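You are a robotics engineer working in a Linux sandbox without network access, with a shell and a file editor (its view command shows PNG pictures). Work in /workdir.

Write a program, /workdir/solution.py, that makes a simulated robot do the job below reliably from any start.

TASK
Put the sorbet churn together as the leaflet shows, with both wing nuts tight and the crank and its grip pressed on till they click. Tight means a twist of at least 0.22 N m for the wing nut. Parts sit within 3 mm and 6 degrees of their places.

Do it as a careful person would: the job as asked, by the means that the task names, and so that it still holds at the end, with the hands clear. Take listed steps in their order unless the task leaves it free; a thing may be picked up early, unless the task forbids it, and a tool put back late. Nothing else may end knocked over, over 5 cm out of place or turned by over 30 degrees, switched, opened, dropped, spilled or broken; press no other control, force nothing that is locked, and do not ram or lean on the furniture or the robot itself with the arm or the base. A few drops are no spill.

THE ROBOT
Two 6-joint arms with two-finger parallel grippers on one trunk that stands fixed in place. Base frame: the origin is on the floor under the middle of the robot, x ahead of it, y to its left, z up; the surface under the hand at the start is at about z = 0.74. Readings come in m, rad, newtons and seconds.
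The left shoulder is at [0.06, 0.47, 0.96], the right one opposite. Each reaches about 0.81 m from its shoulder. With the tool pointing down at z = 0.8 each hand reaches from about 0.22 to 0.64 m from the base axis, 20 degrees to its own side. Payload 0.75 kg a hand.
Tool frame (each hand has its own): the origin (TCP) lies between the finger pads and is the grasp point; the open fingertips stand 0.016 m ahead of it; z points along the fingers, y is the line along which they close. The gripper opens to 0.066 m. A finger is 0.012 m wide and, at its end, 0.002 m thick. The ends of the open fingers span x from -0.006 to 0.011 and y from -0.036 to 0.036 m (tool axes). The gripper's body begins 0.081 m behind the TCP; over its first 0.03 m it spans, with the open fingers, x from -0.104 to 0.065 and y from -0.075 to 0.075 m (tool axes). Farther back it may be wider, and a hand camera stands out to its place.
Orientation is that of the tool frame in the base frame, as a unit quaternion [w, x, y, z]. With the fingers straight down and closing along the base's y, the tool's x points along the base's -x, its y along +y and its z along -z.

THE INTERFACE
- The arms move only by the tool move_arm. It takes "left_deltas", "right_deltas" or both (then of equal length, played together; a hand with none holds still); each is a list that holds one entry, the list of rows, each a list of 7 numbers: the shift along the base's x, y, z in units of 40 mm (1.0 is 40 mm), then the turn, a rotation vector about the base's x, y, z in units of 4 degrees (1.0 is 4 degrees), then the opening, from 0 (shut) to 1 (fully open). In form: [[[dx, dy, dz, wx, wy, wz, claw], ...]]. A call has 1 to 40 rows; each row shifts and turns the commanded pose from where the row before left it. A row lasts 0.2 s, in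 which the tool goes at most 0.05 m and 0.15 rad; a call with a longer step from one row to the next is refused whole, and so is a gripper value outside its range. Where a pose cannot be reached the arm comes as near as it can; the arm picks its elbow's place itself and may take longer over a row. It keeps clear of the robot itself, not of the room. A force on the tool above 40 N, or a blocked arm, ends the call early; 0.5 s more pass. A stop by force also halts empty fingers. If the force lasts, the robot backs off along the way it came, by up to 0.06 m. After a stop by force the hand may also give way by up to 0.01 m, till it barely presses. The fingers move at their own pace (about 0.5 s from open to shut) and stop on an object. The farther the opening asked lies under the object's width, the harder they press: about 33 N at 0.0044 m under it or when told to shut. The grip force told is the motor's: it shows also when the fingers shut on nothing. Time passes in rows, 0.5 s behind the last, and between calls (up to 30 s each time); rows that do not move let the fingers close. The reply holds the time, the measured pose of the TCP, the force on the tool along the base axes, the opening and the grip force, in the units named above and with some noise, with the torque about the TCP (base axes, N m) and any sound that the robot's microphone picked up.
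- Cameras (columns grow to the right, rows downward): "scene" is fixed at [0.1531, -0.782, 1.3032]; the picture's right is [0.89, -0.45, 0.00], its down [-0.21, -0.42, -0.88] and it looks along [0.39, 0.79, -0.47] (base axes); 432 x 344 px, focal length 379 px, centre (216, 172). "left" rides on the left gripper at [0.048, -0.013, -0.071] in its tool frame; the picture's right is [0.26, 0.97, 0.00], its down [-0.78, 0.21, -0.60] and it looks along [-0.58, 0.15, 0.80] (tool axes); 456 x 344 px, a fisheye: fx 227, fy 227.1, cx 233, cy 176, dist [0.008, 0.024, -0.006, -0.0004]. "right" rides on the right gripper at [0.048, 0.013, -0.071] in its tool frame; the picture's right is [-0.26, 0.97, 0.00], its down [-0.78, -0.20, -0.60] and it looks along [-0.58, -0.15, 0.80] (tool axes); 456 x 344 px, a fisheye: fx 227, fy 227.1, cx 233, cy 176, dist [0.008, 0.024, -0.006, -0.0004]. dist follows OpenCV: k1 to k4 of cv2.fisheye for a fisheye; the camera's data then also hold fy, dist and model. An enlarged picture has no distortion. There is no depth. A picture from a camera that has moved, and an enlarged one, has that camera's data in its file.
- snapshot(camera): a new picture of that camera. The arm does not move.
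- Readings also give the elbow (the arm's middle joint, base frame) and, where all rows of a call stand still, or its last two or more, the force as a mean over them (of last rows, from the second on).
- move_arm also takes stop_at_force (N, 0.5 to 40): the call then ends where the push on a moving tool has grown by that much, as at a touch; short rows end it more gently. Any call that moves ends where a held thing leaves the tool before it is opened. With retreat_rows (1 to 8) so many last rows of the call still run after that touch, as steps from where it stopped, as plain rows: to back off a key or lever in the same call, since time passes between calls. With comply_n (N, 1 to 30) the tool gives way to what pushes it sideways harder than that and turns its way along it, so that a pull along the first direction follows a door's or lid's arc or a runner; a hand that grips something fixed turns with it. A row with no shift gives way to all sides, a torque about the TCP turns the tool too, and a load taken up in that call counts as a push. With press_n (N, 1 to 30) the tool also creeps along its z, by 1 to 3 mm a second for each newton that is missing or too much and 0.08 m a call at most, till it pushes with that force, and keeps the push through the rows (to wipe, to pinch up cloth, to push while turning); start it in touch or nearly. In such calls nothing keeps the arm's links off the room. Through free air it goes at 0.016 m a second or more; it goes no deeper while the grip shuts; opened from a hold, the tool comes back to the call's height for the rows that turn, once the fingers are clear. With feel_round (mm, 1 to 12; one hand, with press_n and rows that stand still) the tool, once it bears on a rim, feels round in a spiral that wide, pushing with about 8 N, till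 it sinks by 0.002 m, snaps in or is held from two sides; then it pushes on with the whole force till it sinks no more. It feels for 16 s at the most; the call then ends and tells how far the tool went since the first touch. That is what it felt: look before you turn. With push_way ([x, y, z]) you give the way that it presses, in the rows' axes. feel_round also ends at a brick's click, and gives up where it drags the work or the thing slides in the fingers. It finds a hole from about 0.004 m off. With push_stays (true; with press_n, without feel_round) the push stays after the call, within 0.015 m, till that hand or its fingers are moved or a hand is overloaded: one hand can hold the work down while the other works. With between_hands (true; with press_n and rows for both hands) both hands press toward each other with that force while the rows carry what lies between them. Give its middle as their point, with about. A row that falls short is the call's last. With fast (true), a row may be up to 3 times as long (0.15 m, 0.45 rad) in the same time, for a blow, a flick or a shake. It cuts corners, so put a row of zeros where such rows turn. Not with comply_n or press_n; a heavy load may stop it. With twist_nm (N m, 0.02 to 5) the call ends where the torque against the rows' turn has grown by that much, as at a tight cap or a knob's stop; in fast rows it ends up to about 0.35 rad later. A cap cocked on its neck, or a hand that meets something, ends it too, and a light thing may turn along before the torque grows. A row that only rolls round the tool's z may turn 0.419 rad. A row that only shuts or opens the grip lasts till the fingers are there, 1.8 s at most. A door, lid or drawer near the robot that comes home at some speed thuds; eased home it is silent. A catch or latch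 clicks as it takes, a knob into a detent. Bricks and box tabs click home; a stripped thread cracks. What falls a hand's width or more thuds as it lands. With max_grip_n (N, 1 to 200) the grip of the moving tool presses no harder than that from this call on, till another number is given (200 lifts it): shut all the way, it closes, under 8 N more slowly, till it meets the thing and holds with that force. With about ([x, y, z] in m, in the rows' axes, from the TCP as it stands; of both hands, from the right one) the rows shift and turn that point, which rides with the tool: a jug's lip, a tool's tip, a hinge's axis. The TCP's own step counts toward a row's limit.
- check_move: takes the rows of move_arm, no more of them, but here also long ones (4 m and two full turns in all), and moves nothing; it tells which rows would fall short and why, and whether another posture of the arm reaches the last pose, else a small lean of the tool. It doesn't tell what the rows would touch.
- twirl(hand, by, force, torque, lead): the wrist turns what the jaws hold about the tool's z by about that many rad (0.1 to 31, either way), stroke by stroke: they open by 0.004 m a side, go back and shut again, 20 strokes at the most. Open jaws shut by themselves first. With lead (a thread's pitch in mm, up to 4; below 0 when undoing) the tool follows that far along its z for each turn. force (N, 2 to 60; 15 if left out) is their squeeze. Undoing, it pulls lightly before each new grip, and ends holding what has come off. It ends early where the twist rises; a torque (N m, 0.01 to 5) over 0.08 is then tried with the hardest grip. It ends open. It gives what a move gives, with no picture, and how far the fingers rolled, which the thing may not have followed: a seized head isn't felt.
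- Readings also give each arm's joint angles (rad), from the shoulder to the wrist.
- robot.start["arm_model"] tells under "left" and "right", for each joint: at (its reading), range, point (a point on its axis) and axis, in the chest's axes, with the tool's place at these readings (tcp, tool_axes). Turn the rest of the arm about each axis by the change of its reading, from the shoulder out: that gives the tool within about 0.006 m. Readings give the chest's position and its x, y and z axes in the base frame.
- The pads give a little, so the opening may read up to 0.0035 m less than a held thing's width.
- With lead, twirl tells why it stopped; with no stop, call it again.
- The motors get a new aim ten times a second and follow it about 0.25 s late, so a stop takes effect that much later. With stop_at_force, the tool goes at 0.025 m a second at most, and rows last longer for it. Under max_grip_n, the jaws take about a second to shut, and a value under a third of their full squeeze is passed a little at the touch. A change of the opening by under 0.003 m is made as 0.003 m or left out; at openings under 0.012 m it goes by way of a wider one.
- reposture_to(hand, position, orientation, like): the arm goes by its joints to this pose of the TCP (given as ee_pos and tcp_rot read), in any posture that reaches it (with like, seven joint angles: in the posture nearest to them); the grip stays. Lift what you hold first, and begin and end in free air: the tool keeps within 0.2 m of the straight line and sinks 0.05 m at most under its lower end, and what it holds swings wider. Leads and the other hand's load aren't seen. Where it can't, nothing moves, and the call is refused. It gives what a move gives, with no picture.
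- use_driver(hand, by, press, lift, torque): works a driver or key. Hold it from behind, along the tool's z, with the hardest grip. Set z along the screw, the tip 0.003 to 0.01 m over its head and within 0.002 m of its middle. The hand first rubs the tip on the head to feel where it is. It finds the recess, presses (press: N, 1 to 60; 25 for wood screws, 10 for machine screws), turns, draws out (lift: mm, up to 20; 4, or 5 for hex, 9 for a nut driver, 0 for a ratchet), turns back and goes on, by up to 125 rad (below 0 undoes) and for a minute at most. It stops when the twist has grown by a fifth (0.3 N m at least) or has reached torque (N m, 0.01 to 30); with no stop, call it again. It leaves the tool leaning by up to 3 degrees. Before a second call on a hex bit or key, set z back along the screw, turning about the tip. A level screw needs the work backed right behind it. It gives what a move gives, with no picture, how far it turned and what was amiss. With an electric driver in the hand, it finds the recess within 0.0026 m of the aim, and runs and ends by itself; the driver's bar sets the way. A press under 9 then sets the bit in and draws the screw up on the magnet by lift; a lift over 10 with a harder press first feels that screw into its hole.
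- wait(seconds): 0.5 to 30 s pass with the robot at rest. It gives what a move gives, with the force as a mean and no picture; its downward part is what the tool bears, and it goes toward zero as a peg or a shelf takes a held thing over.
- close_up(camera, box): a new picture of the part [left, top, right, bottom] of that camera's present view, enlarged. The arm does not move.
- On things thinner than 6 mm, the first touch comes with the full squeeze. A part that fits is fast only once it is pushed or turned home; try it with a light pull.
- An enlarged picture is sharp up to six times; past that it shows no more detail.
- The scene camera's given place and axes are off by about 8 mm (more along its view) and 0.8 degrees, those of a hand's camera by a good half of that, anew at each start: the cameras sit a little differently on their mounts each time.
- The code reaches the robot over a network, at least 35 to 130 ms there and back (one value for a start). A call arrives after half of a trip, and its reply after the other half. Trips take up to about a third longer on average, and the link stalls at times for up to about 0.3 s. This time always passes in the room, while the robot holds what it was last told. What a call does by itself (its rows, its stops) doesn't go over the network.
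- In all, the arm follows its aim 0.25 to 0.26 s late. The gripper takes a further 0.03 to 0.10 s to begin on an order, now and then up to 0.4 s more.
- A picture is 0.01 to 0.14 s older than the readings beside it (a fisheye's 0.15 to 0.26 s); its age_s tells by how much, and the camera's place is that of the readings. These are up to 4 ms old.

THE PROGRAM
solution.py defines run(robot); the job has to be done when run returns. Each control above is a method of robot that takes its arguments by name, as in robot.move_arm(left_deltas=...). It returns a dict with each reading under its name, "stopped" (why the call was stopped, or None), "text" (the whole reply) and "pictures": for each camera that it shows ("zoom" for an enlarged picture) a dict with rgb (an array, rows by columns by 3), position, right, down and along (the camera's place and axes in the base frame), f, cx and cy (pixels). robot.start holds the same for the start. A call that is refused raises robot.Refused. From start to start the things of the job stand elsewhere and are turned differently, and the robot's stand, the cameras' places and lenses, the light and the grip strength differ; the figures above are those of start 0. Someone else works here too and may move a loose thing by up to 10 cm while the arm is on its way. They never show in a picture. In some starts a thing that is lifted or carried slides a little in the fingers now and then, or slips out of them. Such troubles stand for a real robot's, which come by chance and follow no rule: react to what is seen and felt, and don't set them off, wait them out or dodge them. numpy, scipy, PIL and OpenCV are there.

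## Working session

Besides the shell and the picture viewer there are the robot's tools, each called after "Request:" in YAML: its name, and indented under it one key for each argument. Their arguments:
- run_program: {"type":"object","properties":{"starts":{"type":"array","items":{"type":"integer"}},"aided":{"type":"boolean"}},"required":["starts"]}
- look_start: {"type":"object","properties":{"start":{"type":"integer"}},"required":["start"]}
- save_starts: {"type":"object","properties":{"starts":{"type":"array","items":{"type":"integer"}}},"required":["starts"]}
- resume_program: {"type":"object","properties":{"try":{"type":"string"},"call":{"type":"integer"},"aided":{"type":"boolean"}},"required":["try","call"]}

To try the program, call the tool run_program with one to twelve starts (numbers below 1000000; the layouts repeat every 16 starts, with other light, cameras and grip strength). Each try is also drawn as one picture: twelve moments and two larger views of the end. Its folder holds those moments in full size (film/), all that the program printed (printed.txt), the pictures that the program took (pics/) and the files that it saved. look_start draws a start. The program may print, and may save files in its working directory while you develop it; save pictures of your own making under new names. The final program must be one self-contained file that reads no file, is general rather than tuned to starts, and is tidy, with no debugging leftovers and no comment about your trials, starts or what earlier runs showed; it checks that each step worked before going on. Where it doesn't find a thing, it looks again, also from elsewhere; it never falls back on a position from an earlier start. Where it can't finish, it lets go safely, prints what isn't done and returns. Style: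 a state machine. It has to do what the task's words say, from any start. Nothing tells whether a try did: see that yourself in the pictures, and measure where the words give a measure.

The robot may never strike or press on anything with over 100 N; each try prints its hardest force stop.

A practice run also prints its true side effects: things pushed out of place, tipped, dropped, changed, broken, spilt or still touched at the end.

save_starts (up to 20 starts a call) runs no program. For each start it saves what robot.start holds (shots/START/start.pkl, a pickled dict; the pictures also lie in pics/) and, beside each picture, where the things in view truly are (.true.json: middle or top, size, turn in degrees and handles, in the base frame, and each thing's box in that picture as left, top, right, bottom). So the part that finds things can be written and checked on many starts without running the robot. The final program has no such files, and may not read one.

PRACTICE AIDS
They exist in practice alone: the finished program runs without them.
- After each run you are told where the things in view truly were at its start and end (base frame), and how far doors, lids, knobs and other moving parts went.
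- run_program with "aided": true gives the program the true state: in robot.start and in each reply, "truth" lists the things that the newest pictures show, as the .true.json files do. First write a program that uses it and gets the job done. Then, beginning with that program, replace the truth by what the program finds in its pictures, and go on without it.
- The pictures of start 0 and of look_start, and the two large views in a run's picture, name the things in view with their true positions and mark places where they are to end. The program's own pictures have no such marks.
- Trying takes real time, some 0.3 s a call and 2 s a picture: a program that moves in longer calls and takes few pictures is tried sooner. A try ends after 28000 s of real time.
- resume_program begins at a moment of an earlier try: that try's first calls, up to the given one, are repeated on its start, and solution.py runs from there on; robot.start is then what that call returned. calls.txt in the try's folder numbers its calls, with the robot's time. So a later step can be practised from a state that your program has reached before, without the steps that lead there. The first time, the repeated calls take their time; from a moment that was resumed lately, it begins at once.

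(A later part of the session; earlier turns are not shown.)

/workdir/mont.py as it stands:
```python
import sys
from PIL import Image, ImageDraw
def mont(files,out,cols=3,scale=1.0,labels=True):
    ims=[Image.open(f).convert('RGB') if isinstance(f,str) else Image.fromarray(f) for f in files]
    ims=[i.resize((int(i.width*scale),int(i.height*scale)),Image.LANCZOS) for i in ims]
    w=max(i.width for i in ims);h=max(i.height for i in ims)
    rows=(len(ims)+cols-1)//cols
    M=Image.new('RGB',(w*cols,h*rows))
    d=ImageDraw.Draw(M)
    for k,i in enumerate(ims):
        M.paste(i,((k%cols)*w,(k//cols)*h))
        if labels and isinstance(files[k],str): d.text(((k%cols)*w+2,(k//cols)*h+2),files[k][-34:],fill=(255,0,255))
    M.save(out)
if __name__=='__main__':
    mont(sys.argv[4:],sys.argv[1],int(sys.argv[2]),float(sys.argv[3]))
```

```bash
cd /workdir && cat src/g_*.py
```

```text
# ---------------------------------------------------------------------------------------------------- handling

IN_HAND = (1.5, 1, 1.5, 2, 4, 3)
AXLE, SPARE = .07, 14 * MM


class Load:
    """A part in a hand: its pose in the tool's frame and its width between the fingers."""

    def __init__(self, part, pose, width):
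        self.part, self.pose, self.width = part, pose, width

    def fills(self, gap):
        return max(self.width - 4.5 * MM, .5 * MM) < gap < self.width + 2.5 * MM

    def swung(self, degrees):
        """The poses that the part has if it pivots between the finger pads."""
        return shift(z=.012) @ turn('y', np.array(degrees) * DEG) @ shift(z=-.012) @ self.pose


class Handler(Bench):
    """Picks parts up, sets them down and draws the tub over the table."""

    def __init__(self, robot):
        super().__init__(robot)
        self.reserved = np.zeros((0, 3))

    def sight(self, arm, part, spread=ON_TABLE):
        """Measures a standing part with one camera."""
        picture = arm.look(move(part.pose, part.shape.points) + self.rng.uniform(-.01, .01, part.shape.points.shape))
        fit = Fit(part.shape, part.pose, doubt(part.pose, spread), [picture], self.others(part))
        if fit.quality < LEAST_QUALITY[part.name]:
            raise Lost(part)
        part.put(fit.pose)

    def take(self, arm, part, grasp, width):
        """Shuts the fingers on a part, after a last look at it."""
        arm.claw = min((width + OPENING) / OPEN, 1.)
        self.travel(arm, inverse(arm.hand, backed(part.pose @ grasp, HOVER)))
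        self.sight(arm, part, (4, 4, 1.5, .5, .5, 5))
        tool = part.pose @ grasp
        tool = nudged(tool, np.r_[0, 0, 0, np.cross(tool[:3, 1], unit(tool[:3, 1] * (1, 1, 0)))])
        tool = raised(tool, max(TABLE + 1.5 * MM - move(tool, FINGER_POINTS)[:, 2].min(), 0))
        part.failed.append((arm.hand, tool))
        for height in (.035, .018, .007):
            arm.reach(raised(tool, height))
        arm.settle(tool, close=.9 * MM)
        if norm(arm.miss(tool)[:3]) > 4 * MM:
            raise Trouble(f'the fingers did not get to the {part.name}')
        arm.grip(0)
        load = Load(part, inv(tool) @ part.pose, width)
        if not load.fills(arm.gap):
            raise Trouble(f'the fingers did not get the {part.name}')
        part.failed.pop()
        arm.load = load

    def pick(self, arm, part, grasp, width, lift):
        self.take(arm, part, grasp, width)
        arm.rise(lift)
        if part.kind.swings:
            self.dangle(arm)
        self.feel(arm)

    @staticmethod
    def dangle(arm):
        """Slackens the grip by degrees, so that the part swings nearly upright, and tightens it again."""
        for squeeze in (18, 12, 8, 6, 4, 200):
            arm.play(np.array([arm.aim] * 5), max_grip_n=squeeze)
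        arm.load.pose = max(arm.load.swung(range(-180, 180)), key=lambda pose: (arm.tool @ pose)[2, 2])

    def feel(self, arm):
        """Measures how a part sits in the fingers, with that hand's camera."""
        load, tool = arm.load, arm.tool
        picture = arm.look(move(tool @ load.swung((-10, 10)), load.part.shape.points).reshape(-1, 3))
        for angles in ((0,), range(-35, 36, 5)):
            fit = max((Fit(load.part.shape, guess, doubt(guess, IN_HAND, tool @ shift(z=.012)), [picture])
                       for guess in tool @ load.swung(angles)), key=lambda fit: fit.quality)
            if fit.quality > LEAST_QUALITY[load.part.name] + .1:
                break
        if fit.quality > LEAST_QUALITY[load.part.name]:
            load.pose = inv(tool) @ fit.pose

    def release(self, arm):
        """Opens the fingers and lifts them off."""
        load = arm.load
        load.part.put(arm.tool @ load.pose)
        arm.grip(load.width + OPENING)
        arm.load = None
        arm.rise(HOVER)

    def set_down(self, arm, pose):
        part = arm.load.part
        self.travel(arm, inverse(arm.hand, raised(pose @ inv(arm.load.pose), HOVER)))
        self.feel(arm)
        tool = pose @ inv(arm.load.pose)
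        for height in (.025, .007):
            arm.reach(raised(tool, height))
        arm.line(raised(tool, -3 * MM))
        self.release(arm)
        part.put(pose)
        self.sight(arm, part, (4, 4, 1.5, .5, .5, 5))

    def stops(self, part, rests):
        """Free places on the table for a part, and a cost for each that favours leaving wide spaces whole."""
        empty = self.bare & (self.room(part).heights < TABLE + MM) & (self.from_reserved(part) > .012)
        free = cv2.distanceTransform(np.uint8(empty), cv2.DIST_L2, 5) * Room.STEP
        reach = np.min([norm(Room.PLACES - shoulder[:2]) for shoulder in SHOULDER.values()], 0)
        poses = []
        for rest in rests:
            outline = thinned(move(rest, part.shape.points) * (1, 1, 0), .008)
            cells = (free > np.ptp(outline, axis=0)[:2].min() / 2 + SPARE) & (reach > .27) & (reach < .68)
            spots = shift(*Room.PLACES[::2, ::2][cells[::2, ::2]].T, TABLE)
            for yaw in np.arange(0, 2 * np.pi if len(part.kind.yaws(rest)) > 1 else .1, np.pi / 6):
                fitting = spots[free.flat[Room.cell(move(spots @ turn('z', yaw), outline))].min(-1) > SPARE]
                while len(fitting):
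                    spot = fitting[(free + .05 * reach).flat[Room.cell(fitting[:, :2, 3])].argmin()]
                    poses.append(spot @ turn('z', yaw) @ rest)
                    fitting = fitting[norm((fitting - spot)[:, :2, 3]) > .07]
        poses = np.array(poses).reshape(-1, 4, 4)
        return poses, 8 * np.minimum(free.flat[Room.cell(move(poses, part.shape.middle))], .1)

    # ---- the tub

    def tub_goal(self):
        """Where both arms reach into the tub, and the right hand stands upright over both studs."""
        x = max(self.front + .095, .38)
        reach = min(.5 + (x - .38) / 2, .53)
        way = np.array([x - SHOULDER['right'][0], 0])
        way[1] = np.sqrt(reach ** 2 - way[0] ** 2)
        now = heading(self.tub.pose[:, 0])
        return shift(*SHOULDER['right'][:2] + way, TABLE) @ turn('z', now + wrap(heading(way) + np.pi / 2 - now, np.pi))

    def tub_is_handy(self):
        studs = move(self.tub.pose, [(k * STUD, 0, 0) for k in both(1)])
        miss = offset(self.tub.pose, self.tub_goal())
        return norm(studs[:, :2] - SHOULDER['right'][:2]).max() < .547 and norm(miss[:2]) < .025 and miss[0] < .015

    def tub_way(self, grip, goal):
        """The poses by which the tub, led by a point of its rim, comes to its goal: it trails like a cart."""
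        axle = shift(*-AXLE * unit(grip[:2])) @ turn('z', heading(grip))
        start, end = self.tub.pose @ axle, goal @ axle
        way, first = end[:2, 3] - start[:2, 3], heading(start[:, 0])
        course = first + wrap(heading(way) - first) if norm(way) > .012 else first
        marks = np.array([(*start[:2, 3], first), (*start[:2, 3], course), (*end[:2, 3], course),
                          (*end[:2, 3], course + wrap(heading(end[:, 0]) - course))])
        length = np.r_[0, np.cumsum(norm(np.diff(marks, axis=0) * (1, 1, .16)) + 1e-9)]
        x, y, yaw = (np.interp(np.linspace(0, length[-1], 40), length, column) for column in marks.T)
        return shift(x, y, TABLE) @ turn('z', yaw) @ inv(axle), length[-1] / 39

    def plan_draw(self):
        """The hand, the grasp and the tub's poses of the pull that brings it nearest to its goal."""
        tub, goal, plans = self.tub, self.tub_goal(), []
        room = Room(self.ground, [tub.skin])
        grasps = (tub.kind.alike[:, None] @ tub.kind.grasps).reshape(-1, 4, 4)
        for hand in HANDS:
            costs = room.cost(hand, tub.pose @ grasps, tub.kind.widths[0] + OPENING, HOVER)
            for grasp, cost in zip(grasps[costs < np.inf], costs[costs < np.inf]):
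                poses, step = self.tub_way(grasp[:3, 3], goal)
                q = inverse(hand, poses @ grasp)
                good = within(q, .08) & within(inverse(hand, raised(poses @ grasp, HOVER)), .03)
                done = int(np.cumprod(good & (abs(np.diff(q, axis=0, prepend=q[:1])).max(1) < .2)).sum())
                if done > 3:
                    left = norm(offset(poses[done - 1], goal) * (1, 1, 1, 0, 0, .1))
                    plans.append((left + .35 * step * done + .004 * cost, hand, grasp, poses[:done]))
        if not plans:
            raise Trouble('no hand can draw the tub')
        return min(plans, key=lambda plan: plan[0])[1:]

    def reserve(self, grasp, poses):
        """Notes the space that the tub and the hand that draws it pass through."""
        goal = self.tub_goal()
        sweep = np.r_[poses, [nudged(poses[-1], k * offset(poses[-1], goal)) for k in np.linspace(0, 1, 20)]]
        tub = thinned(move(inv(self.tub.pose), self.tub.skin), 6 * MM)
        tub[:, 2] = np.where(norm(tub[:, :2]) < .1, 0, .095)
        tools = np.r_[poses @ grasp, backed(poses[[0, -1]] @ grasp, HOVER)]
        self.reserved = np.r_[move(sweep, tub).reshape(-1, 3), move(tools, hand_points(.03)).reshape(-1, 3)]

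    def from_reserved(self, part):
        """How far each cell lies from the reserved space, as far as that is low enough to matter to a part."""
        outside = np.ones(Room.CELLS, np.uint8)
        outside.flat[Room.cell(self.reserved[self.reserved[:, 2] < part.skin[:, 2].max() + .015])] = 0
        return cv2.distanceTransform(outside, cv2.DIST_L2, 5) * Room.STEP

    def in_the_way(self):
        return [part for part in self.standing(self.tub)
                if not part.fitted and self.from_reserved(part).flat[Room.cell(part.skin)].min() < SPARE]

    def draw(self, hand, grasp, poses):
        """Draws the tub along in short steps, lifting a little so that it does not tip."""
        arm, tub = self.use(hand), self.tub
        self.take(arm, tub, grasp, tub.kind.widths[0])
        arm.line(raised(arm.tool, .018))
        marks = list(poses @ grasp)
        for _ in range(110):
            step = arm.miss(marks[0]) * (1, 1, 0, 0, 0, 1)
            length = norm(step * (1, 1, 1, .1, .1, .1))
            if length > (.014 if len(marks) > 1 else .006):
                arm.line(nudged(arm.tool, step * min(1, .014 / length)))
            elif len(marks) > 1:
                marks.pop(0)
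            else:
                break
        arm.relax()
        self.release(arm)
        self.find_tub(arm)

    def find_tub(self, arm):
        """Measures the tub anew; what is fitted in it has gone along."""
        tub, before = self.tub, self.tub.pose
        near = flat(before)
        for distance in (.3, .42, .36):
            self.aim(arm, move(near, tub.shape.middle), distance, np.array([-.4, -.4 * SIDE[arm.hand], 1]))
            picture = arm.look()
            chart = Chart([picture], near[:2, 3] - .25, near[:2, 3] + .25)
            fit = self.spot_tub(chart, tub.kind.yaws(np.eye(4)), ON_TABLE, [near])
            fit = Fit(tub.shape, fit.pose, doubt(fit.pose, ON_TABLE), [picture, arm.look(move(fit.pose, tub.shape.points))])
            if fit.quality > LEAST_QUALITY['tub']:
                pose = min(fit.pose @ tub.kind.alike, key=lambda pose: norm(offset(pose, near)))
                for part in self.standing():
                    if part.fitted or part is tub:
                        part.put(pose @ inv(before) @ part.pose)
                return
        raise Trouble('the tub is not to be seen')
```

```bash
cd /workdir && cat src/h_*.py src/i_*.py; cat dev/hook.py dev/lg.sh dev/m.py dev/ed.py
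```

```text
# ---------------------------------------------------------------------------------------------------- assembly

Seat = collections.namedtuple('Seat', 'on z entry stations guide')
# For each part: what it sits on and how high (mm); the height over that seat at which it enters something and those
# by which it goes on down; and the loose part over which it slides.
SEATS = {'can': Seat('tub', 18, 130, (118, 98, 55, 25, 14, 8, 3), None),
         'pack': Seat('tub', 18, 130, (115, 96, 55, 20, 9, 3), None),
         'dasher': Seat('can', 4, 130, (112, 95, 55, 25, 14, 5), None),
         'lid': Seat('can', 120, 82, (75, 66, 56, 35, 14, 10, 4), 'dasher'),
         'bridge': Seat('tub', 170, 50, (42, 34, 31, 22, 12, 3), None),
         'bush': Seat('bridge', 2, 48, (41, 32, 23, 13, 4), 'dasher'),
         'nut': Seat('tub', 197, 1, (0,), None), 'crank': Seat('dasher', 180, 18, (12,), 'dasher'),
         'grip': Seat('crank', 9, 27, (21, 12), 'crank')}
CLEAR = 16 * MM
RELATIVE = (3, 3, 3, .4, .4, .5)


class Churn(Handler):
    """Fits the parts into the tub. The idle hand's camera watches from the side."""

    def __init__(self, robot):
        super().__init__(robot)
        self.posts = {}

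    def base(self, name, tub):
        """The pose of the part of that name in the churn: as measured, or as it is to be in a tub at that pose."""
        if name == 'tub':
            return tub
        part, seat = self.named(name)[0], SEATS[name]
        return part.pose if part.fitted else raised(self.base(seat.on, tub), seat.z * MM)

    def seats(self, name, tub):
        """The free places for a part in the churn."""
        below = self.base(SEATS[name].on, tub)
        if name != 'crank':
            below = raised(flat(below), below[2, 3] - TABLE)
        axis = below @ shift(z=SEATS[name].z * MM)
        spins = turn('z', np.arange(0, 2 * np.pi / len(KINDS[name].alike) - .01, 15 * DEG))
        if name == 'pack':
            places = axis @ turn('z', np.arange(45, 360, 90) * DEG) @ shift(CAP)
        elif name == 'nut':
            places = np.concatenate([axis @ shift(k * STUD) @ spins for k in both(1)])
        elif name == 'crank':
            places = axis @ turn('z', np.arange(4) * np.pi / 2)
        elif name == 'bridge':
            places = axis[None]
        else:
            places = axis @ shift(PIN * (name == 'grip')) @ spins
        taken = [part.pose for part in self.named(name) if part.fitted]
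        return np.array([place for place in places if all(norm((place - other)[:2, 3]) > .04 for other in taken)])

    def like_seats(self, part):
        return (self.seats(part.name, self.tub.pose)[:, None] @ part.kind.alike).reshape(-1, 4, 4)

    def nearest_seat(self, part, pose):
        seats = self.like_seats(part)
        return seats[norm(offset(seats, pose[None]) * (1, 1, 1, .05, .05, .05)).argmin()]

    def lift(self, part):
        """How far a part is lifted straight up when it is taken."""
        inside = norm(part.pose[:2, 3] - self.tub.pose[:2, 3]) < .13 and part.pose[2, 3] > TABLE + .012
        return SEATS[part.name].entry * MM + CLEAR if inside else NECK + .02 if part.kind.swings else HOVER

    def plan(self, part, early=False):
        """The next move of a part; an early one only takes it out of the tub's way."""
        room = stop_room = goal_room = self.room(part)
        tub = self.tub.pose
        if early:
            tub = self.tub_goal()
            ghost = move(tub @ inv(self.tub.pose), self.tub.skin)
            stop_room, goal_room = Room(room.heights, [ghost]), Room(self.ground, [ghost])
        rests = part.kind.usual + [np.eye(4)] * (part.name == 'grip')
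        return cheapest_move(part, self.lift(part), self.seats(part.name, tub), SEATS[part.name].entry * MM + CLEAR,
                             lambda: self.stops(part, rests), (room, stop_room, goal_room), early)

    def watch(self, arm):
        """Takes the idle arm to where its camera sees the churn from the side."""
        tub, q = self.posts.get(arm.hand, (None, None))
        if tub is None or norm((tub - self.tub.pose)[:3, 3]) > .02:
            target, side = move(self.tub.pose, (0, 0, .18)), np.array([-.2, -SIDE[arm.hand], .7])
            tall = Room(self.room().heights, [move(self.tub.pose, lattice(both(130), both(130), (290, 300), 4))])
            q, stray = tall.vantages(arm, target, .42, side, .15, self.rng)
            q = q[(stray + .3 * norm(q[:, 3:] - (0, 1, 0))).argmin()]
            self.posts[arm.hand] = self.tub.pose, q
        if abs(arm.q - q).max() > .06:
            self.travel(arm, q)

    def views(self, points, part, pose):
        """Both cameras' pictures of the points, each tied to the churn by what it shows of it beside a part at pose."""
        built = [other for other in self.standing(part) if other.fitted or other is self.tub]
        back = inv(self.tub.pose)
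        whole = Shape([(colour, *(piece.moved(back @ other.pose) for piece in pieces))
                       for other in built for colour, *pieces in other.shape.solids], 1.5 * MM)
        near = move(self.tub.pose, whole.points)
        away = norm(near - points.mean(0))
        near, pictures = near[away < away.min() + .06], []
        for arm in self.arms.values():
            picture, other = arm.look(np.r_[points, near]), self.other(arm)
            picture.fingers += fingers(other.tool, other.gap) + [(BODY, other.tool)]
            fit = Fit(whole, self.tub.pose, doubt(self.tub.pose, RELATIVE, frame(p=near.mean(0))), [picture],
                      self.others(part, *built) + [(part.shape, pose)])
            if fit.quality > LEAST_QUALITY['tub']:
                picture.anchor(self.tub.pose, fit)
                pictures.append(picture)
        if not pictures:
            raise Lost(self.tub)
        return pictures

    def gauge_load(self, arm):
        """Measures the held part against the churn, and anew what it is to slide over."""
        load, tool = arm.load, arm.tool
        part, guess = load.part, tool @ load.pose
        pictures = self.views(move(guess, part.shape.points), part, guess)
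        for angles in ((0,), range(-15, 16, 5)):
            fit = max((Fit(part.shape, pose, doubt(pose, (2, 2, 2, 2, 3, 3), tool), pictures, self.others(part))
                       for pose in tool @ load.swung(angles)), key=lambda fit: fit.quality)
            if fit.quality > LEAST_QUALITY[part.name]:
                break
        else:
            raise Trouble(f'the {part.name} does not sit in the fingers as it should')
        load.pose = inv(tool) @ fit.pose
        for guide in self.named(SEATS[part.name].guide):
            fit = Fit(guide.shape, guide.pose, doubt(guide.pose, (.3, .3, .3, .3, .3, 1)), pictures, self.others(guide), 1.5 * MM)
            guide.put(fit.pose)

    def height(self, arm, goal):
        """How far the held part is over a pose."""
        return (arm.tool @ arm.load.pose - goal)[2, 3]

    def way_in(self, part, goal):
        """The poses by which a part goes down to its seat; the first is just over where it enters."""
        seat = SEATS[part.name]
        heights = np.array([seat.entry + 5, *seat.stations]) * MM
        poses = raised(goal, heights)
        if part.name == 'lid':
            top = move(self.named('dasher')[0].pose, (0, 0, .198))
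            poses[:, :2, 3] += np.outer(np.interp(heights, (.035, .075), (0, 1)), (top - goal[:3, 3])[:2])
        return poses

    def line_up(self, arm, goal):
        """Brings the held part, by sight, to just over where it enters. Returns its seat as last measured."""
        load = arm.load
        self.watch(self.other(arm))
        self.travel(arm, inverse(arm.hand, raised(self.way_in(load.part, goal)[0] @ inv(load.pose), CLEAR)))
        for height in (5 * MM, 0, 0):
            before = load.pose
            self.gauge_load(arm)
            goal = self.nearest_seat(load.part, goal)
            pose = self.way_in(load.part, goal)[0]
            arm.settle(raised(pose @ inv(load.pose), height), load.pose[:3, 3], (1 if height else .4) * MM)
            if not height and norm(offset(before, load.pose) * (1, 1, 1, .05, .05, .05)) < 1.2 * MM:
                break
        return goal

    def sink(self, arm, pose, slack=3 * MM):
        """Lets the held part down to a pose; where it bears on a rim, it feels round for the hole."""
        arm.line(pose @ inv(arm.load.pose))
        for _ in range(2):
            height = self.height(arm, pose)
            if height > slack and arm.force[2] < 12:
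                arm.line(raised(pose @ inv(arm.load.pose), max(height - 5 * MM, 0)))
        if self.height(arm, pose) > slack:
            arm.press(10, feel_round=4)
        if self.height(arm, pose) > slack:
            raise Trouble(f'the {arm.load.part.name} does not go in')

    def best_seat(self, arm, holds):
        """The seat that the hand reaches best, and with which of the poses that the part may have in it; or None."""
        part = arm.load.part
        goals = self.like_seats(part)
        tools = (goals[:, None] @ inv(holds)).reshape(-1, 4, 4)
        costs = self.room().cost(arm.hand, tools, arm.load.width + OPENING, SEATS[part.name].entry * MM + CLEAR)
        k = costs.argmin()
        return (goals[k // len(holds)], holds[k % len(holds)]) if costs[k] < np.inf else None

    def choose_seat(self, arm):
        """The seat for the held part. A hanging part is left to swing anew till the hand can lean as it has to."""
        load = arm.load
        for extra in (12, 22, 4, None):
            choice = self.best_seat(arm, load.pose[None])
            if choice:
                return choice[0]
            choice = load.part.kind.swings and extra and self.best_seat(arm, load.swung(range(-90, 91, 5)))
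            if not choice:
                raise Trouble(f'the {load.part.name} cannot be brought to its place as it is held')
            tool = raised(choice[0] @ inv(choice[1]), SEATS[load.part.name].entry * MM + CLEAR)
            lean = turn('y', extra * DEG * np.sign(tool[2, 0]))
            self.watch(self.other(arm))
            self.travel(arm, inverse(arm.hand, tool @ shift(z=.012) @ lean @ shift(z=-.012)))
            self.dangle(arm)
            self.feel(arm)

    def insert(self, arm, goal):
        goal = self.line_up(arm, goal)
        poses = self.way_in(arm.load.part, goal)
        for pose in poses[1:]:
            if self.height(arm, pose) > 0:
                self.sink(arm, pose)
        if arm.load.part.name in ('can', 'pack'):
            arm.settle(poses[-1] @ inv(arm.load.pose), arm.load.pose[:3, 3], .4 * MM, 8)
        elif arm.load.part.name not in ('nut', 'crank', 'grip'):
            arm.line(goal @ inv(arm.load.pose))

    def check(self, part):
        """Measures a part where it has been let go, and tells how far it is from its nearest seat."""
        pictures = self.views(move(part.pose, part.shape.points), part, part.pose)
        tilt = .3 if part.name == 'pack' else 1.5
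        fit = max((Fit(part.shape, guess, doubt(guess, (2, 2, 2, tilt, tilt, 3)), pictures, self.others(part))
                   for guess in (self.nearest_seat(part, part.pose), part.pose)), key=lambda fit: fit.quality)
        if fit.quality < LEAST_QUALITY[part.name]:
            raise Lost(part)
        part.put(fit.pose)
        return offset(self.nearest_seat(part, part.pose), part.pose)


# --------------------------------------------------------------------------------------------------------- job

ORDER = ('can', 'pack', 'dasher', 'lid', 'bridge', 'bush', 'nut', 'crank', 'grip')


class Job:
    """The state machine. Each state is a method that returns the name of the next one."""

    def __init__(self, robot):
        self.churn, self.state, self.move = Churn(robot), 'survey', None
        self.trouble, self.mishaps = None, 0

    def step(self):
        try:
            self.state = getattr(self, self.state)()
        except Trouble as trouble:
            print(f'{self.state}: {trouble}')
            self.trouble, self.mishaps = trouble, self.mishaps + 1
            self.state = 'recover' if self.mishaps < 6 else None

    def recover(self):
        churn = self.churn
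        for arm in churn.arms.values():
            if arm.load and arm.load.fills(arm.gap):
                raise RuntimeError('held')
            if arm.load or arm.claw == 0:
                if arm.load:
                    self.trouble = Lost(arm.load.part)
                    arm.load.part.put(arm.tool @ arm.load.pose)
                arm.load = None
                arm.grip(arm.gap + .03)
                arm.rise(HOVER)
        if isinstance(self.trouble, Lost):
            part = self.trouble.part
            if part is churn.tub:
                churn.find_tub(churn.use('right'))
            else:
                near = part.middle * (1, 1, 0) + UP * TABLE
                part.put(None)
                churn.search(near)
        return 'choose'

    def survey(self):
        self.churn.survey(self.churn.calibrate())
        return 'choose'

    def choose(self):
        churn = self.churn
        if not any(part.fitted for part in churn.parts) and not churn.tub_is_handy():
            return 'draw_tub'
        churn.reserved = np.zeros((0, 3))
        for name in ORDER:
            moves = [churn.plan(part) for part in churn.named(name) if not part.fitted]
            if moves:
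                return self.begin(moves)
        return None

    def begin(self, moves):
        self.move = min(moves, key=lambda move: move.cost)
        if self.move.cost == np.inf:
            raise Trouble(f'no hand can move the {self.move.part.name}')
        return 'pick'

    def draw_tub(self):
        plan = self.churn.plan_draw()
        self.churn.reserve(*plan[1:])
        parts = self.churn.in_the_way()
        if parts:
            wide = [part for part in parts if part.name in ('can', 'lid')]
            moves = [self.churn.plan(part, early=True) for part in wide]
            if all(move.cost == np.inf for move in moves):
                moves += [self.churn.plan(part, early=True) for part in parts if part not in wide]
            return self.begin(moves)
        self.churn.draw(*plan)
        return 'choose'

    def pick(self):
        move = self.move
        self.churn.pick(self.churn.use(move.hand, move.part.middle), move.part, move.grasp, move.width, self.churn.lift(move.part))
        return 'insert' if move.is_goal else 'set_down'

    def set_down(self):
        self.churn.set_down(self.churn.use(self.move.hand, self.move.pose[:3, 3]), self.move.pose)
        return 'choose'

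    def insert(self):
        arm = self.churn.arms[self.move.hand]
        self.move = self.move._replace(pose=self.churn.choose_seat(arm))
        self.churn.insert(arm, self.move.pose)
        return 'let_go'

    def let_go(self):
        arm = self.churn.arms[self.move.hand]
        print('height', self.churn.height(arm, self.move.pose) / MM)
        self.churn.release(arm)
        arm.grip(OPEN)
        print('miss', self.churn.check(self.move.part) / ([MM] * 3 + [DEG] * 3))
        self.move.part.fitted = True
        return 'choose'


def run(robot):
    job = Job(robot)
    while job.state:
        job.step()
# ---- development harness
import pickle as _pk, os as _os, sys as _sys, time as _time
np.set_printoptions(precision=1, suppress=True, linewidth=200)
class Tap:
    def __init__(s, rb):
        s.rb=rb; s.n=0; s.start=rb.start; s.Refused=rb.Refused; s.truth=rb.start.get('truth'); s.log=open('log.txt','a',buffering=1); s.r=rb.start
    def __getattr__(s, name):
        def call(**kw):
            s.n+=1
            r=getattr(s.rb,name)(**kw)
            if r.get('truth'): s.truth=r['truth']
            if 'clock' in r and 'left_ee_pos' in r:
                s.r=r
                extra=[l for l in r['text'].split('\n') if l and not l.startswith(('left_','right_','chest','clock','left joint','right joint'))]
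                h=kw.get('hand') or ('left' if 'left_deltas' in kw else 'right')
                o={k:v for k,v in kw.items() if 'deltas' not in k}
                if name!='wait' or extra:
                    rows=np.array(kw.get(h+'_deltas',[[[0]*7]])[0])
                    L(f"#{s.n} t{r['clock']:.0f} {name[:4]} {h[0]} {o or ''} n{len(rows)} d{rows[:,:3].sum(0)*40} p{np.array(r[h+'_ee_pos'])*1e3} F{r[h+'_wrist_force']} gap{r[h+'_finger_gap']*1e3:.1f} {r['stopped'] or ''} {extra or ''}")
            return r
        return call
def L(*a): print(*a,file=_tap.log)
def fmt(v): return np.r_[v[:3]/MM,v[3:]/DEG]
_fit0=Fit.__init__;_nfit=[0]
def _fit(s,shape,guess,cov,pictures,others=(),*a,**k):
    _fit0(s,shape,guess,cov,pictures,others,*a,**k)
    name=[n for n,v in SHAPES.items() if v is shape];name=name[0] if name else 'whole';_nfit[0]+=1
    L(f"  fit{_nfit[0]} #{_tap.n} {name} q{s.quality:.2f} n{s.count} d{fmt(offset(guess,s.pose))} sd{fmt(np.sqrt(np.diag(s.covariance)))} at{s.pose[:3,3]/MM} y{heading(s.pose[:,0])/DEG:.1f}")
    ims=[]
    for p in pictures[:2]:
        im=p.rgb.copy()
        for u in p.outline(shape,s.pose,others)[1]: cv2.circle(im,(int(u[0]*16),int(u[1]*16)),10,(255,0,255),-1,cv2.LINE_AA,4)
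        ims.append(cv2.copyMakeBorder(im,0,max(0,456-im.shape[0]),0,0,0)[:456])
    if ims: cv2.imwrite(f'fits/{_nfit[0]:03d}_{name}.jpg',np.hstack(ims)[...,::-1])
    if DUMP and name not in('tub','whole'):
        _pk.dump((name,guess,cov,s.pose,[(p.rgb,p.f,p.lens,p.centre,p.pose,[m for _,m in p.fingers],p.slack) for p in pictures],[([n for n,v in SHAPES.items() if v is a][0],b) for a,b in others],a,k),open(f'fits/{_nfit[0]:03d}.pkl','wb'))
Fit.__init__=_fit;DUMP=1
class _P(_pk.Pickler):
    def persistent_id(s,o):
        if o is _tap: return 'robot'
        if isinstance(o,Kind): return 'K'+o.name
        if isinstance(o,Shape): return 'S'+([n for n,v in SHAPES.items() if v is o]+['finger'])[0]
        if isinstance(o,type) and o.__module__==__name__: return 'C'+o.__name__
class _U(_pk.Unpickler):
    def persistent_load(s,k): return _tap if k=='robot' else KINDS[k[1:]] if k[0]=='K' else SHAPES.get(k[1:],FINGER) if k[0]=='S' else globals()[k[1:]]
def checkpoint(job,tag):
    _P(open(f'ck/{_tap.n}.pkl','wb'),2).dump(job);L(f'== {tag} #{_tap.n} cpu{_time.process_time():.0f}')
def begin(robot):
    global _tap
    for d in('fits','ck'): _os.makedirs(d,exist_ok=True)
    _tap=Tap(robot)
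    if robot.start['clock']>0:
        t,n=open('/workdir/resume.txt').read().split();_tap.n=int(n)
        return _tap,_U(open(f'/workdir/runs/{t}/ck/{n}.pkl','rb')).load()
    return _tap,None
TN={'churn tub':'tub','churn can':'can','cold pack':'pack','dasher':'dasher','can lid':'lid','churn bridge':'bridge','brass bush':'bush','wing nut':'nut','crank':'crank','crank grip':'grip'}
def truths(name=None): return [(TN[t['name']],t['centre'],t['yaw'],t['tilt']) for t in _tap.truth or [] if t['name'] in TN and name in(None,TN[t['name']])]
def showmap(b,name='map.png'):
    r=b.room();im=np.dstack([np.clip((r.heights-TABLE)*900,0,255)]*3).astype(np.uint8);im[b.bare&(r.heights<TABLE+.001)]=(0,90,0)
    cv2.imwrite(name,im[60:290,60:420][::-1,::-1])

_line0=Arm.line
def _line(s,pose,*a,**k):
    q0=s.q;l0=s.lead.copy();r=_line0(s,pose,*a,**k)
    L(f"     miss{fmt(s.miss(pose))} want{(inverse(s.hand,pose)-q0)[:3]/DEG} got{(s.q-q0)[:3]/DEG} lead{l0[:3]/DEG}>{s.lead[:3]/DEG}");return r
Arm.line=_line
_l0=Lost.__init__
Lost.__init__=lambda s,p,*a: Trouble.__init__(s,p) if isinstance(p,str) else _l0(s,p,*a)
# lg.sh run from-pattern [to]  : log without calls (with 'to': with calls)
f=$(ls -d /workdir/runs/$1* | head -1)/log.txt
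if [ -z "$3" ]; then sed -n "/$2/,\$p" $f | grep -v '^#\|== choose\|== draw_tub\|^ *miss'; else sed -n "/$2/,/$3/p" $f; fi | sed 's/ want.*//; s/ sd\[[^]]*\]//; s/  */ /g; s/\[ /[/g; s/ \]/]/g; s/ cpu[0-9]*//; s/ move / /; s/-0\. /0 /g; s/\. / /g; s/\.\]/]/g; s/, / /g' | awk '/^ miss/{printf "%s",$0;next}{printf "\n%s",$0}END{print ""}' | cut -c1-${W:-190}
import cv2,numpy as np,glob,sys
ims=[];run=sys.argv[1]
for n in map(int,sys.argv[2:]):
    im=cv2.imread(glob.glob(f'/workdir/runs/{run}*/fits/{n:03d}_*.jpg')[0])
    for k in range(0,im.shape[1],456): ims.append(cv2.putText(im[:,k:k+456].copy(),str(n),(3,14),0,.5,(0,255,255)))
cols=min(len(ims),3 if len(ims) in(5,6,9) else 4);ims+=[ims[0]*0]*(-len(ims)%cols)
cv2.imwrite('/workdir/v/a.png',np.vstack([np.hstack(ims[i:i+cols]) for i in range(0,len(ims),cols)]))
def sub(f,a,b,n=1):
    f=f if '/' in f else [x for x in __import__('glob').glob('/workdir/src/*.py') if x.split('/')[-1][0]==f][0]
    s=open(f).read(); assert a in s,(f,a); open(f,'w').write(s.replace(a,b,n))
def between(f,a,b,new):
    f=[x for x in __import__('glob').glob('/workdir/src/*.py') if x.split('/')[-1][0]==f][0]
    s=open(f).read(); i=s.index(a); j=s.index(b,i+1) if b else len(s); open(f,'w').write(s[:i]+new+s[j:])
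```

```bash
cd /workdir && W=230 sh dev/lg.sh 027_start2 '== insert' Traceback | head -90; cat dev/off.py; ls dev; ls v | head -50
```

```text
== insert #588
#589 t771 r n14 d[141.8 298.4 -48.6] p[344.5 -375 1099.7] F[0.7 -2.2 5.0] gap66.0 
#590 t779 l n38 d[-141.6 -373 165.6] p[362.7 -88.4 988.3] F[-9.7 22.5 -8.8] gap35.5 
 fit8 #592 whole q0.51 n452 d[-1.4 -4.4 -0.6 0.2 0.2 0.2] at[375.5 -101.1 739.1] y148.8
 fit9 #594 whole q0.60 n143 d[-1.6 -0.2 0.7 0.2 0.2 0.3] at[375.3 -96.9 740.5] y148.9
 fit10 #594 bridge q0.57 n661 d[1.5 0 -2.9 -0.6 1.5 -0.1] at[379 -97.1 963.5] y148.7
#595 t784 l n2 d[-5.2 5.2 20.7] p[361.5 -87.8 967.2] F[-10.2 22.7 -6.8] gap35.5 stopped in row 2 (left hand): the force on the tool passed its limit at 40 N (the readings are from after the stop); the commanded pose is now the mea
== recover #595
Traceback (most recent call last):
# offline: load checkpoints
import pickle,sys,os
exec(open('/workdir/dev/prog.py').read())
np.set_printoptions(precision=1, suppress=True, linewidth=200)
def fmt(v): return np.r_[v[:3]/MM,v[3:]/DEG]
class _U(pickle.Unpickler):
    def persistent_load(s,k): return None if k=='robot' else KINDS[k[1:]] if k[0]=='K' else SHAPES.get(k[1:],FINGER) if k[0]=='S' else globals()[k[1:]]
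def ck(t,n): return _U(open(f'/workdir/runs/{t}/ck/{n}.pkl','rb')).load()
def top(chart):
    tot=0;w=1e-3
    for p,uv,we in chart.views(0): tot=tot+remap(p.rgb,uv)*we[...,None];w=w+we
    return (tot/w[...,None]).astype(np.uint8)
def dump(t,n):
    name,guess,cov,pose,ps,others,a,k=pickle.load(open(f'/workdir/runs/{t}/fits/{n:03d}.pkl','rb'))
    pics=[]
    for rgb,f,lens,centre,P,fing,*rest in ps:
        p=Picture(dict(rgb=rgb,f=f,dist=lens,cx=centre[0]+.5,cy=centre[1]+.5),1);p.pose=P
        p.fingers=[(BODY if i==4 else FINGER,m) for i,m in enumerate(fing)]
        if rest: p.slack=rest[0]
        pics.append(p)
    return name,guess,cov,pose,pics,[(SHAPES[n],m) for n,m in others]
def draw(pic,items,scale=1,others=()):
    im=cv2.resize(pic.rgb,None,fx=scale,fy=scale,interpolation=cv2.INTER_CUBIC)
    for i,(s,M) in enumerate(items):
        for u in (pic.outline(s,M,[a for j,a in enumerate(items) if j!=i]+list(others),3000)[1]+.5)*scale-.5: cv2.circle(im,(int(u[0]*16),int(u[1]*16)),10,(255,0,255),-1,cv2.LINE_AA,4)
    return im
def sheet(ims,cols=3,f='/workdir/v/a.png'):
    h,w=max(i.shape[0] for i in ims),max(i.shape[1] for i in ims)
    ims=[cv2.copyMakeBorder(i,0,h-i.shape[0],0,w-i.shape[1],0) for i in ims];ims+=[ims[0]*0]*(-len(ims)%cols)
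    cv2.imwrite(f,np.vstack([np.hstack(ims[i:i+cols]) for i in range(0,len(ims),cols)])[...,::-1])
_l0=Lost.__init__
Lost.__init__=lambda s,p,*a: Trouble.__init__(s,p) if isinstance(p,str) else _l0(s,p,*a)
__pycache__
ba.py
ba0.pkl
ba1.pkl
cal_008_start13.pkl
cal_008_start15.pkl
cal_008_start5.pkl
cfg.py
dv.py
e1.py
e2.py
e3.py
ed.py
exp.py
hook.py
kin.py
lay.py
lg.sh
m.py
models.py
off.py
prog.py
show.py
sim.py
simall.sh
t1.py
t10.py
t11.py
t2.py
t20.py
t21.py
t22.py
t23.py
t24.py
t25.py
t26.py
t27.py
t28.py
t3.py
t30.py
t31.py
t4.py
t5.py
t6.py
t7.py
t8.py
t9.py
tune.py
vis.py
a.png
b.png
layouts.png
s1.txt
s2.txt
```

View /workdir/start0/pics/000_scene.png

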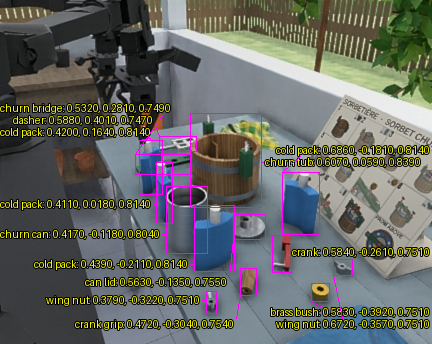

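```bash
cd /workdir && ls runs/027_start2 runs/027_start2/film; grep -n '^#' runs/027_start2/log.txt | cut -c1-420 | tail -28; tail -5 runs/027_start2/calls.txt | cut -c1-400; cat runs/027_start2/printed.txt | tail
```

```text
runs/027_start2:
calls.txt
ck
film
film.png
fits
log.txt
map.png
pics
printed.txt
solution.py

runs/027_start2/film:
00_713s.png
01_713s.png
02_713s.png
03_757s.png
04_757s.png
05_757s.png
06_757s.png
07_757s.png
08_757s.png
09_784s.png
10_784s.png
11_784s.png
3:#556 t717 move l  n16 d[  73.5  126.5 -328.5] p[421.7 292.9 803.5] F[1.6, -1.4, 4.6] gap52.0  
5:#559 t720 move l  n5 d[44.5 -3.7 -7.8] p[461.7 291.2 790.7] F[-7.2, 3.6, 4.8] gap52.0  
7:#560 t721 move l  n1 d[ -3.6  -1.4 -16.6] p[462.7 288.3 777.4] F[1.1, -1.1, 3.4] gap52.0  
9:#561 t722 move l  n1 d[  3.1   3.5 -10.2] p[461.  291.5 765.6] F[-4.3, 1.7, 5.0] gap52.0  
11:#562 t723 move l  n1 d[-0.4 -3.1 -7.8] p[461.3 290.4 757.8] F[-6.5, 4.7, 7.6] gap52.0  
13:#563 t724 move l  n1 d[0. 0. 0.] p[462.8 291.3 757.8] F[-1.9, 1.1, 4.8] gap35.5  
14:#564 t727 move l  n6 d[-0.2 -0.9 62. ] p[459.2 289.2 804.8] F[1.1, -0.9, 0.0] gap0.0 stopped in row 6 (left hand): the held thing left the tool; the commanded pose is now the measured one ['stopped in row 6 (left hand): the held thing left the tool; the commanded pose is now the measured one']
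16:#565 t728 move l  n1 d[0. 0. 0.] p[459.2 289.3 804.8] F[0.8, -0.2, -0.7] gap30.0  
17:#566 t730 move l  n6 d[ 1.7 -2.2 57. ] p[458.3 288.1 852.8] F[0.4, 0.4, -7.6] gap30.0  
19:#567 t734 move r  n22 d[-133.7 -548.2  196.3] p[ 203.7 -673.  1141.4] F[0.7, 0.2, -6.7] gap66.0  
20:#568 t740 move l  n22 d[ 44.7  36.4 133.9] p[506.4 321.6 982.3] F[1.9, -0.5, -7.1] gap30.0  
21:#571 t743 move l  n5 d[-59.4 -65.1  12.7] p[ 452.6  257.8 1002.2] F[11.6, -5.9, 0.2] gap30.0  
22:#574 t746 move l  n5 d[-14.2 100.7   0.1] p[ 435.2  357.4 1005. ] F[11.7, -2.7, 3.1] gap30.0  
29:#577 t757 move l  n40 d[  91.6  -68.6 -181.8] p[525.6 291.3 826.2] F[-21.8, 6.6, 1.0] gap52.0  
30:#578 t758 move l  n5 d[ -3.7  -2.3 -24.3] p[520.9 288.5 801.3] F[-22.6, 6.8, 2.5] gap52.0  
32:#581 t761 move l  n2 d[-19.1  -1.5   8.7] p[500.9 288.  798.6] F[23.2, -7.6, -5.5] gap52.0  
34:#582 t762 move l  n2 d[ -8.4   1.9 -36.7] p[496.  288.6 777.2] F[2.5, 0.1, 3.2] gap52.0  
36:#583 t762 move l  n1 d[ 6.1 -0.9 -7.5] p[498.3 288.1 767.1] F[-16.5, 4.4, 4.3] gap52.0  
38:#584 t763 move l  n1 d[ 0.1 -0.  -6.5] p[499.1 287.8 762.8] F[-2.4, 1.7, 4.0] gap52.0  
40:#585 t764 move l  n1 d[0. 0. 0.] p[499.3 287.8 762.5] F[13.4, -4.4, 5.2] gap35.5  
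41:#586 t766 move l  n6 d[ 3.9 -2.2 72.7] p[499.8 287.6 817. ] F[24.2, -7.1, -8.1] gap35.5  
45:#589 t771 move r  n14 d[141.8 298.4 -48.6] p[ 344.5 -375.  1099.7] F[0.7, -2.2, 5.0] gap66.0  
46:#590 t779 move l  n38 d[-141.6 -373.   165.6] p[362.7 -88.4 988.3] F[-9.7, 22.5, -8.8] gap35.5  
50:#595 t784 move l  n2 d[-5.2  5.2 20.7] p[361.5 -87.8 967.2] F[-10.2, 22.7, -6.8] gap35.5 stopped in row 2 (left hand): the force on the tool passed its limit at 40 N (the readings are from after the stop); the commanded pose is now the measured one ['stops so far: 1, the hardest at 40 N', 'stopped in row 2 (left hand): the force on the tool passed its limit at 40 N (the readings are from after the stop); the comma
591 780.6 s wait
592 780.7 s close_up
593 782.1 s wait
594 782.2 s snapshot
595 783.6 s move_arm
pick: the left arm stopped: stopped in row 6 (left hand): the held thing left the tool; the commanded pose is now the measured one
insert: the left arm stopped: stopped in row 2 (left hand): the force on the tool passed its limit at 40 N (the readings are from after the stop); the commanded pose is now the measured one
CRASH recover RuntimeError('held') [('run', 1897), ('step', 1792), ('recover', 1802)]
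```

```bash
cd /workdir && ls runs/*/log.pkl; cat dev/exp.py | head -50; grep -l 'passed its limit' runs/*/log.txt; grep -h 'passed its limit' runs/*/log.txt | cut -c1-200; python3 mont.py v/a.png 2 1 runs/027_start2/film/08_757s.png runs/027_start2/film/11_784s.png runs/027_start2/fits/010_bridge.jpg
```

```text
runs/004_start0/log.pkl
runs/005_start0/log.pkl
runs/006_start0/log.pkl
runs/008_start13/log.pkl
runs/008_start15/log.pkl
runs/008_start5/log.pkl
runs/009_start0/log.pkl
runs/009_start15/log.pkl
import pickle,time
from kin import *
class X:
    def __init__(s,robot):
        s.rb=robot;s.r=robot.start;s.log=[];s.cmd={h:pose(s.r,h) for h in SH};s.grip={h:1. for h in SH};s.pics=[]
    def rec(s,name,kw,r):
        if 'left_ee_pos' in r: s.r=r
        s.log.append((name,kw,{k:v for k,v in r.items() if k!='pictures'},{h:s.cmd[h].copy() for h in SH}))
        return r
    def call(s,name,**kw):
        t=time.time();r=getattr(s.rb,name)(**kw);r['wall']=time.time()-t
        return s.rec(name,kw,r)
    def rows(s,A,B,g,v=.03,w=.12,hold=0,n=None):
        d=B[:3,3]-A[:3,3];r=lg(B[:3,:3]@A[:3,:3].T)
        if n is None: n=max(1,int(np.ceil(max(np.linalg.norm(d)/v,np.linalg.norm(r)/w))))
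        return [list(d/n/.04)+list(np.degrees(r)/n/4)+[g]]*n+[[0]*6+[g]]*hold
    def go(s,h,M,g=None,v=.03,w=.12,hold=0,base=None,n=None,**kw):
        if g is not None: s.grip[h]=g
        rows=s.rows(s.cmd[h] if base is None else base,M,s.grip[h],v,w,hold,n);s.cmd[h]=M.copy()
        for i in range(0,len(rows),40): r=s.call('move_arm',**{h+'_deltas':[rows[i:i+40]]},**kw)
        return r
    def err(s,h):
        M=pose(s.r,h);C=s.cmd[h]
        return np.r_[(M[:3,3]-C[:3,3])*1e3,np.degrees(lg(M[:3,:3]@C[:3,:3].T))].round(1)
    def snap(s,h,box=None,tag=''):
        r=s.call('snapshot',camera=h) if box is None else s.call('close_up',camera=h,box=box)
        p=dict(r['pictures'][h if box is None else 'zoom']);p['cam']=h;p['tag']=tag;p['truth']=r.get('truth')
        if h!='scene': p['M']=pose(s.r,h);p['q']=joints(s.r,h);p['gap']=s.r[h+'_finger_gap']
        s.pics.append(p);return p
    def save(s): pickle.dump({'log':s.log,'pics':s.pics},open('log.pkl','wb'))
    def goq(s,h,q1,g=None,v=.045,w=.14,hold=1,**kw):
        if g is not None: s.grip[h]=g
        q0=ik(h,s.cmd[h]);n=1
        while True:
            Ms=[s.cmd[h]]+[fk(h,q0+(q1-q0)*k/n) for k in range(1,n+1)]
            d=[(B[:3,3]-A[:3,3],lg(B[:3,:3]@A[:3,:3].T)) for A,B in zip(Ms,Ms[1:])]
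            if all(np.linalg.norm(a)<v and np.linalg.norm(b)<w for a,b in d): break
            n+=1
        rows=[list(a/.04)+list(np.degrees(b)/4)+[s.grip[h]] for a,b in d]+[[0]*6+[s.grip[h]]]*hold
        s.cmd[h]=Ms[-1]
        for i in range(0,len(rows),40): r=s.call('move_arm',**{h+'_deltas':[rows[i:i+40]]},**kw)
        return r
def fish(p,P):
    C=(np.atleast_2d(P)-p['position'])@np.array([p['right'],p['down'],p['along']]).T
    r=np.hypot(C[:,0],C[:,1])+1e-12;t=np.arctan2(r,C[:,2]);k=p['dist']
    td=t*(1+k[0]*t**2+k[1]*t**4+k[2]*t**6+k[3]*t**8)
    return np.c_[p['cx']+p['f']*td*C[:,0]/r,p['cy']+p['fy']*td*C[:,1]/r]
def okq(q,m=.1): return q is not None and np.all(q>LO+m) and np.all(q<HI-m) and q[2]>.5 and q[4]>.3
DQ={'left':np.radians([-1.33,-.56,.93,3.64,-.74,-2.4]),'right':np.radians([.04,-.09,-.56,-.29,.73,4.2])}
def C(h,M): return fk(h,ik(h,M)-DQ[h])
runs/027_start2/log.txt
#595 t784 move l  n2 d[-5.2  5.2 20.7] p[361.5 -87.8 967.2] F[-10.2, 22.7, -6.8] gap35.5 stopped in row 2 (left hand): the force on the tool passed its limit at 40 N (the readings are from after the s
```

View /workdir/runs/027_start2/fits/010_bridge.jpg

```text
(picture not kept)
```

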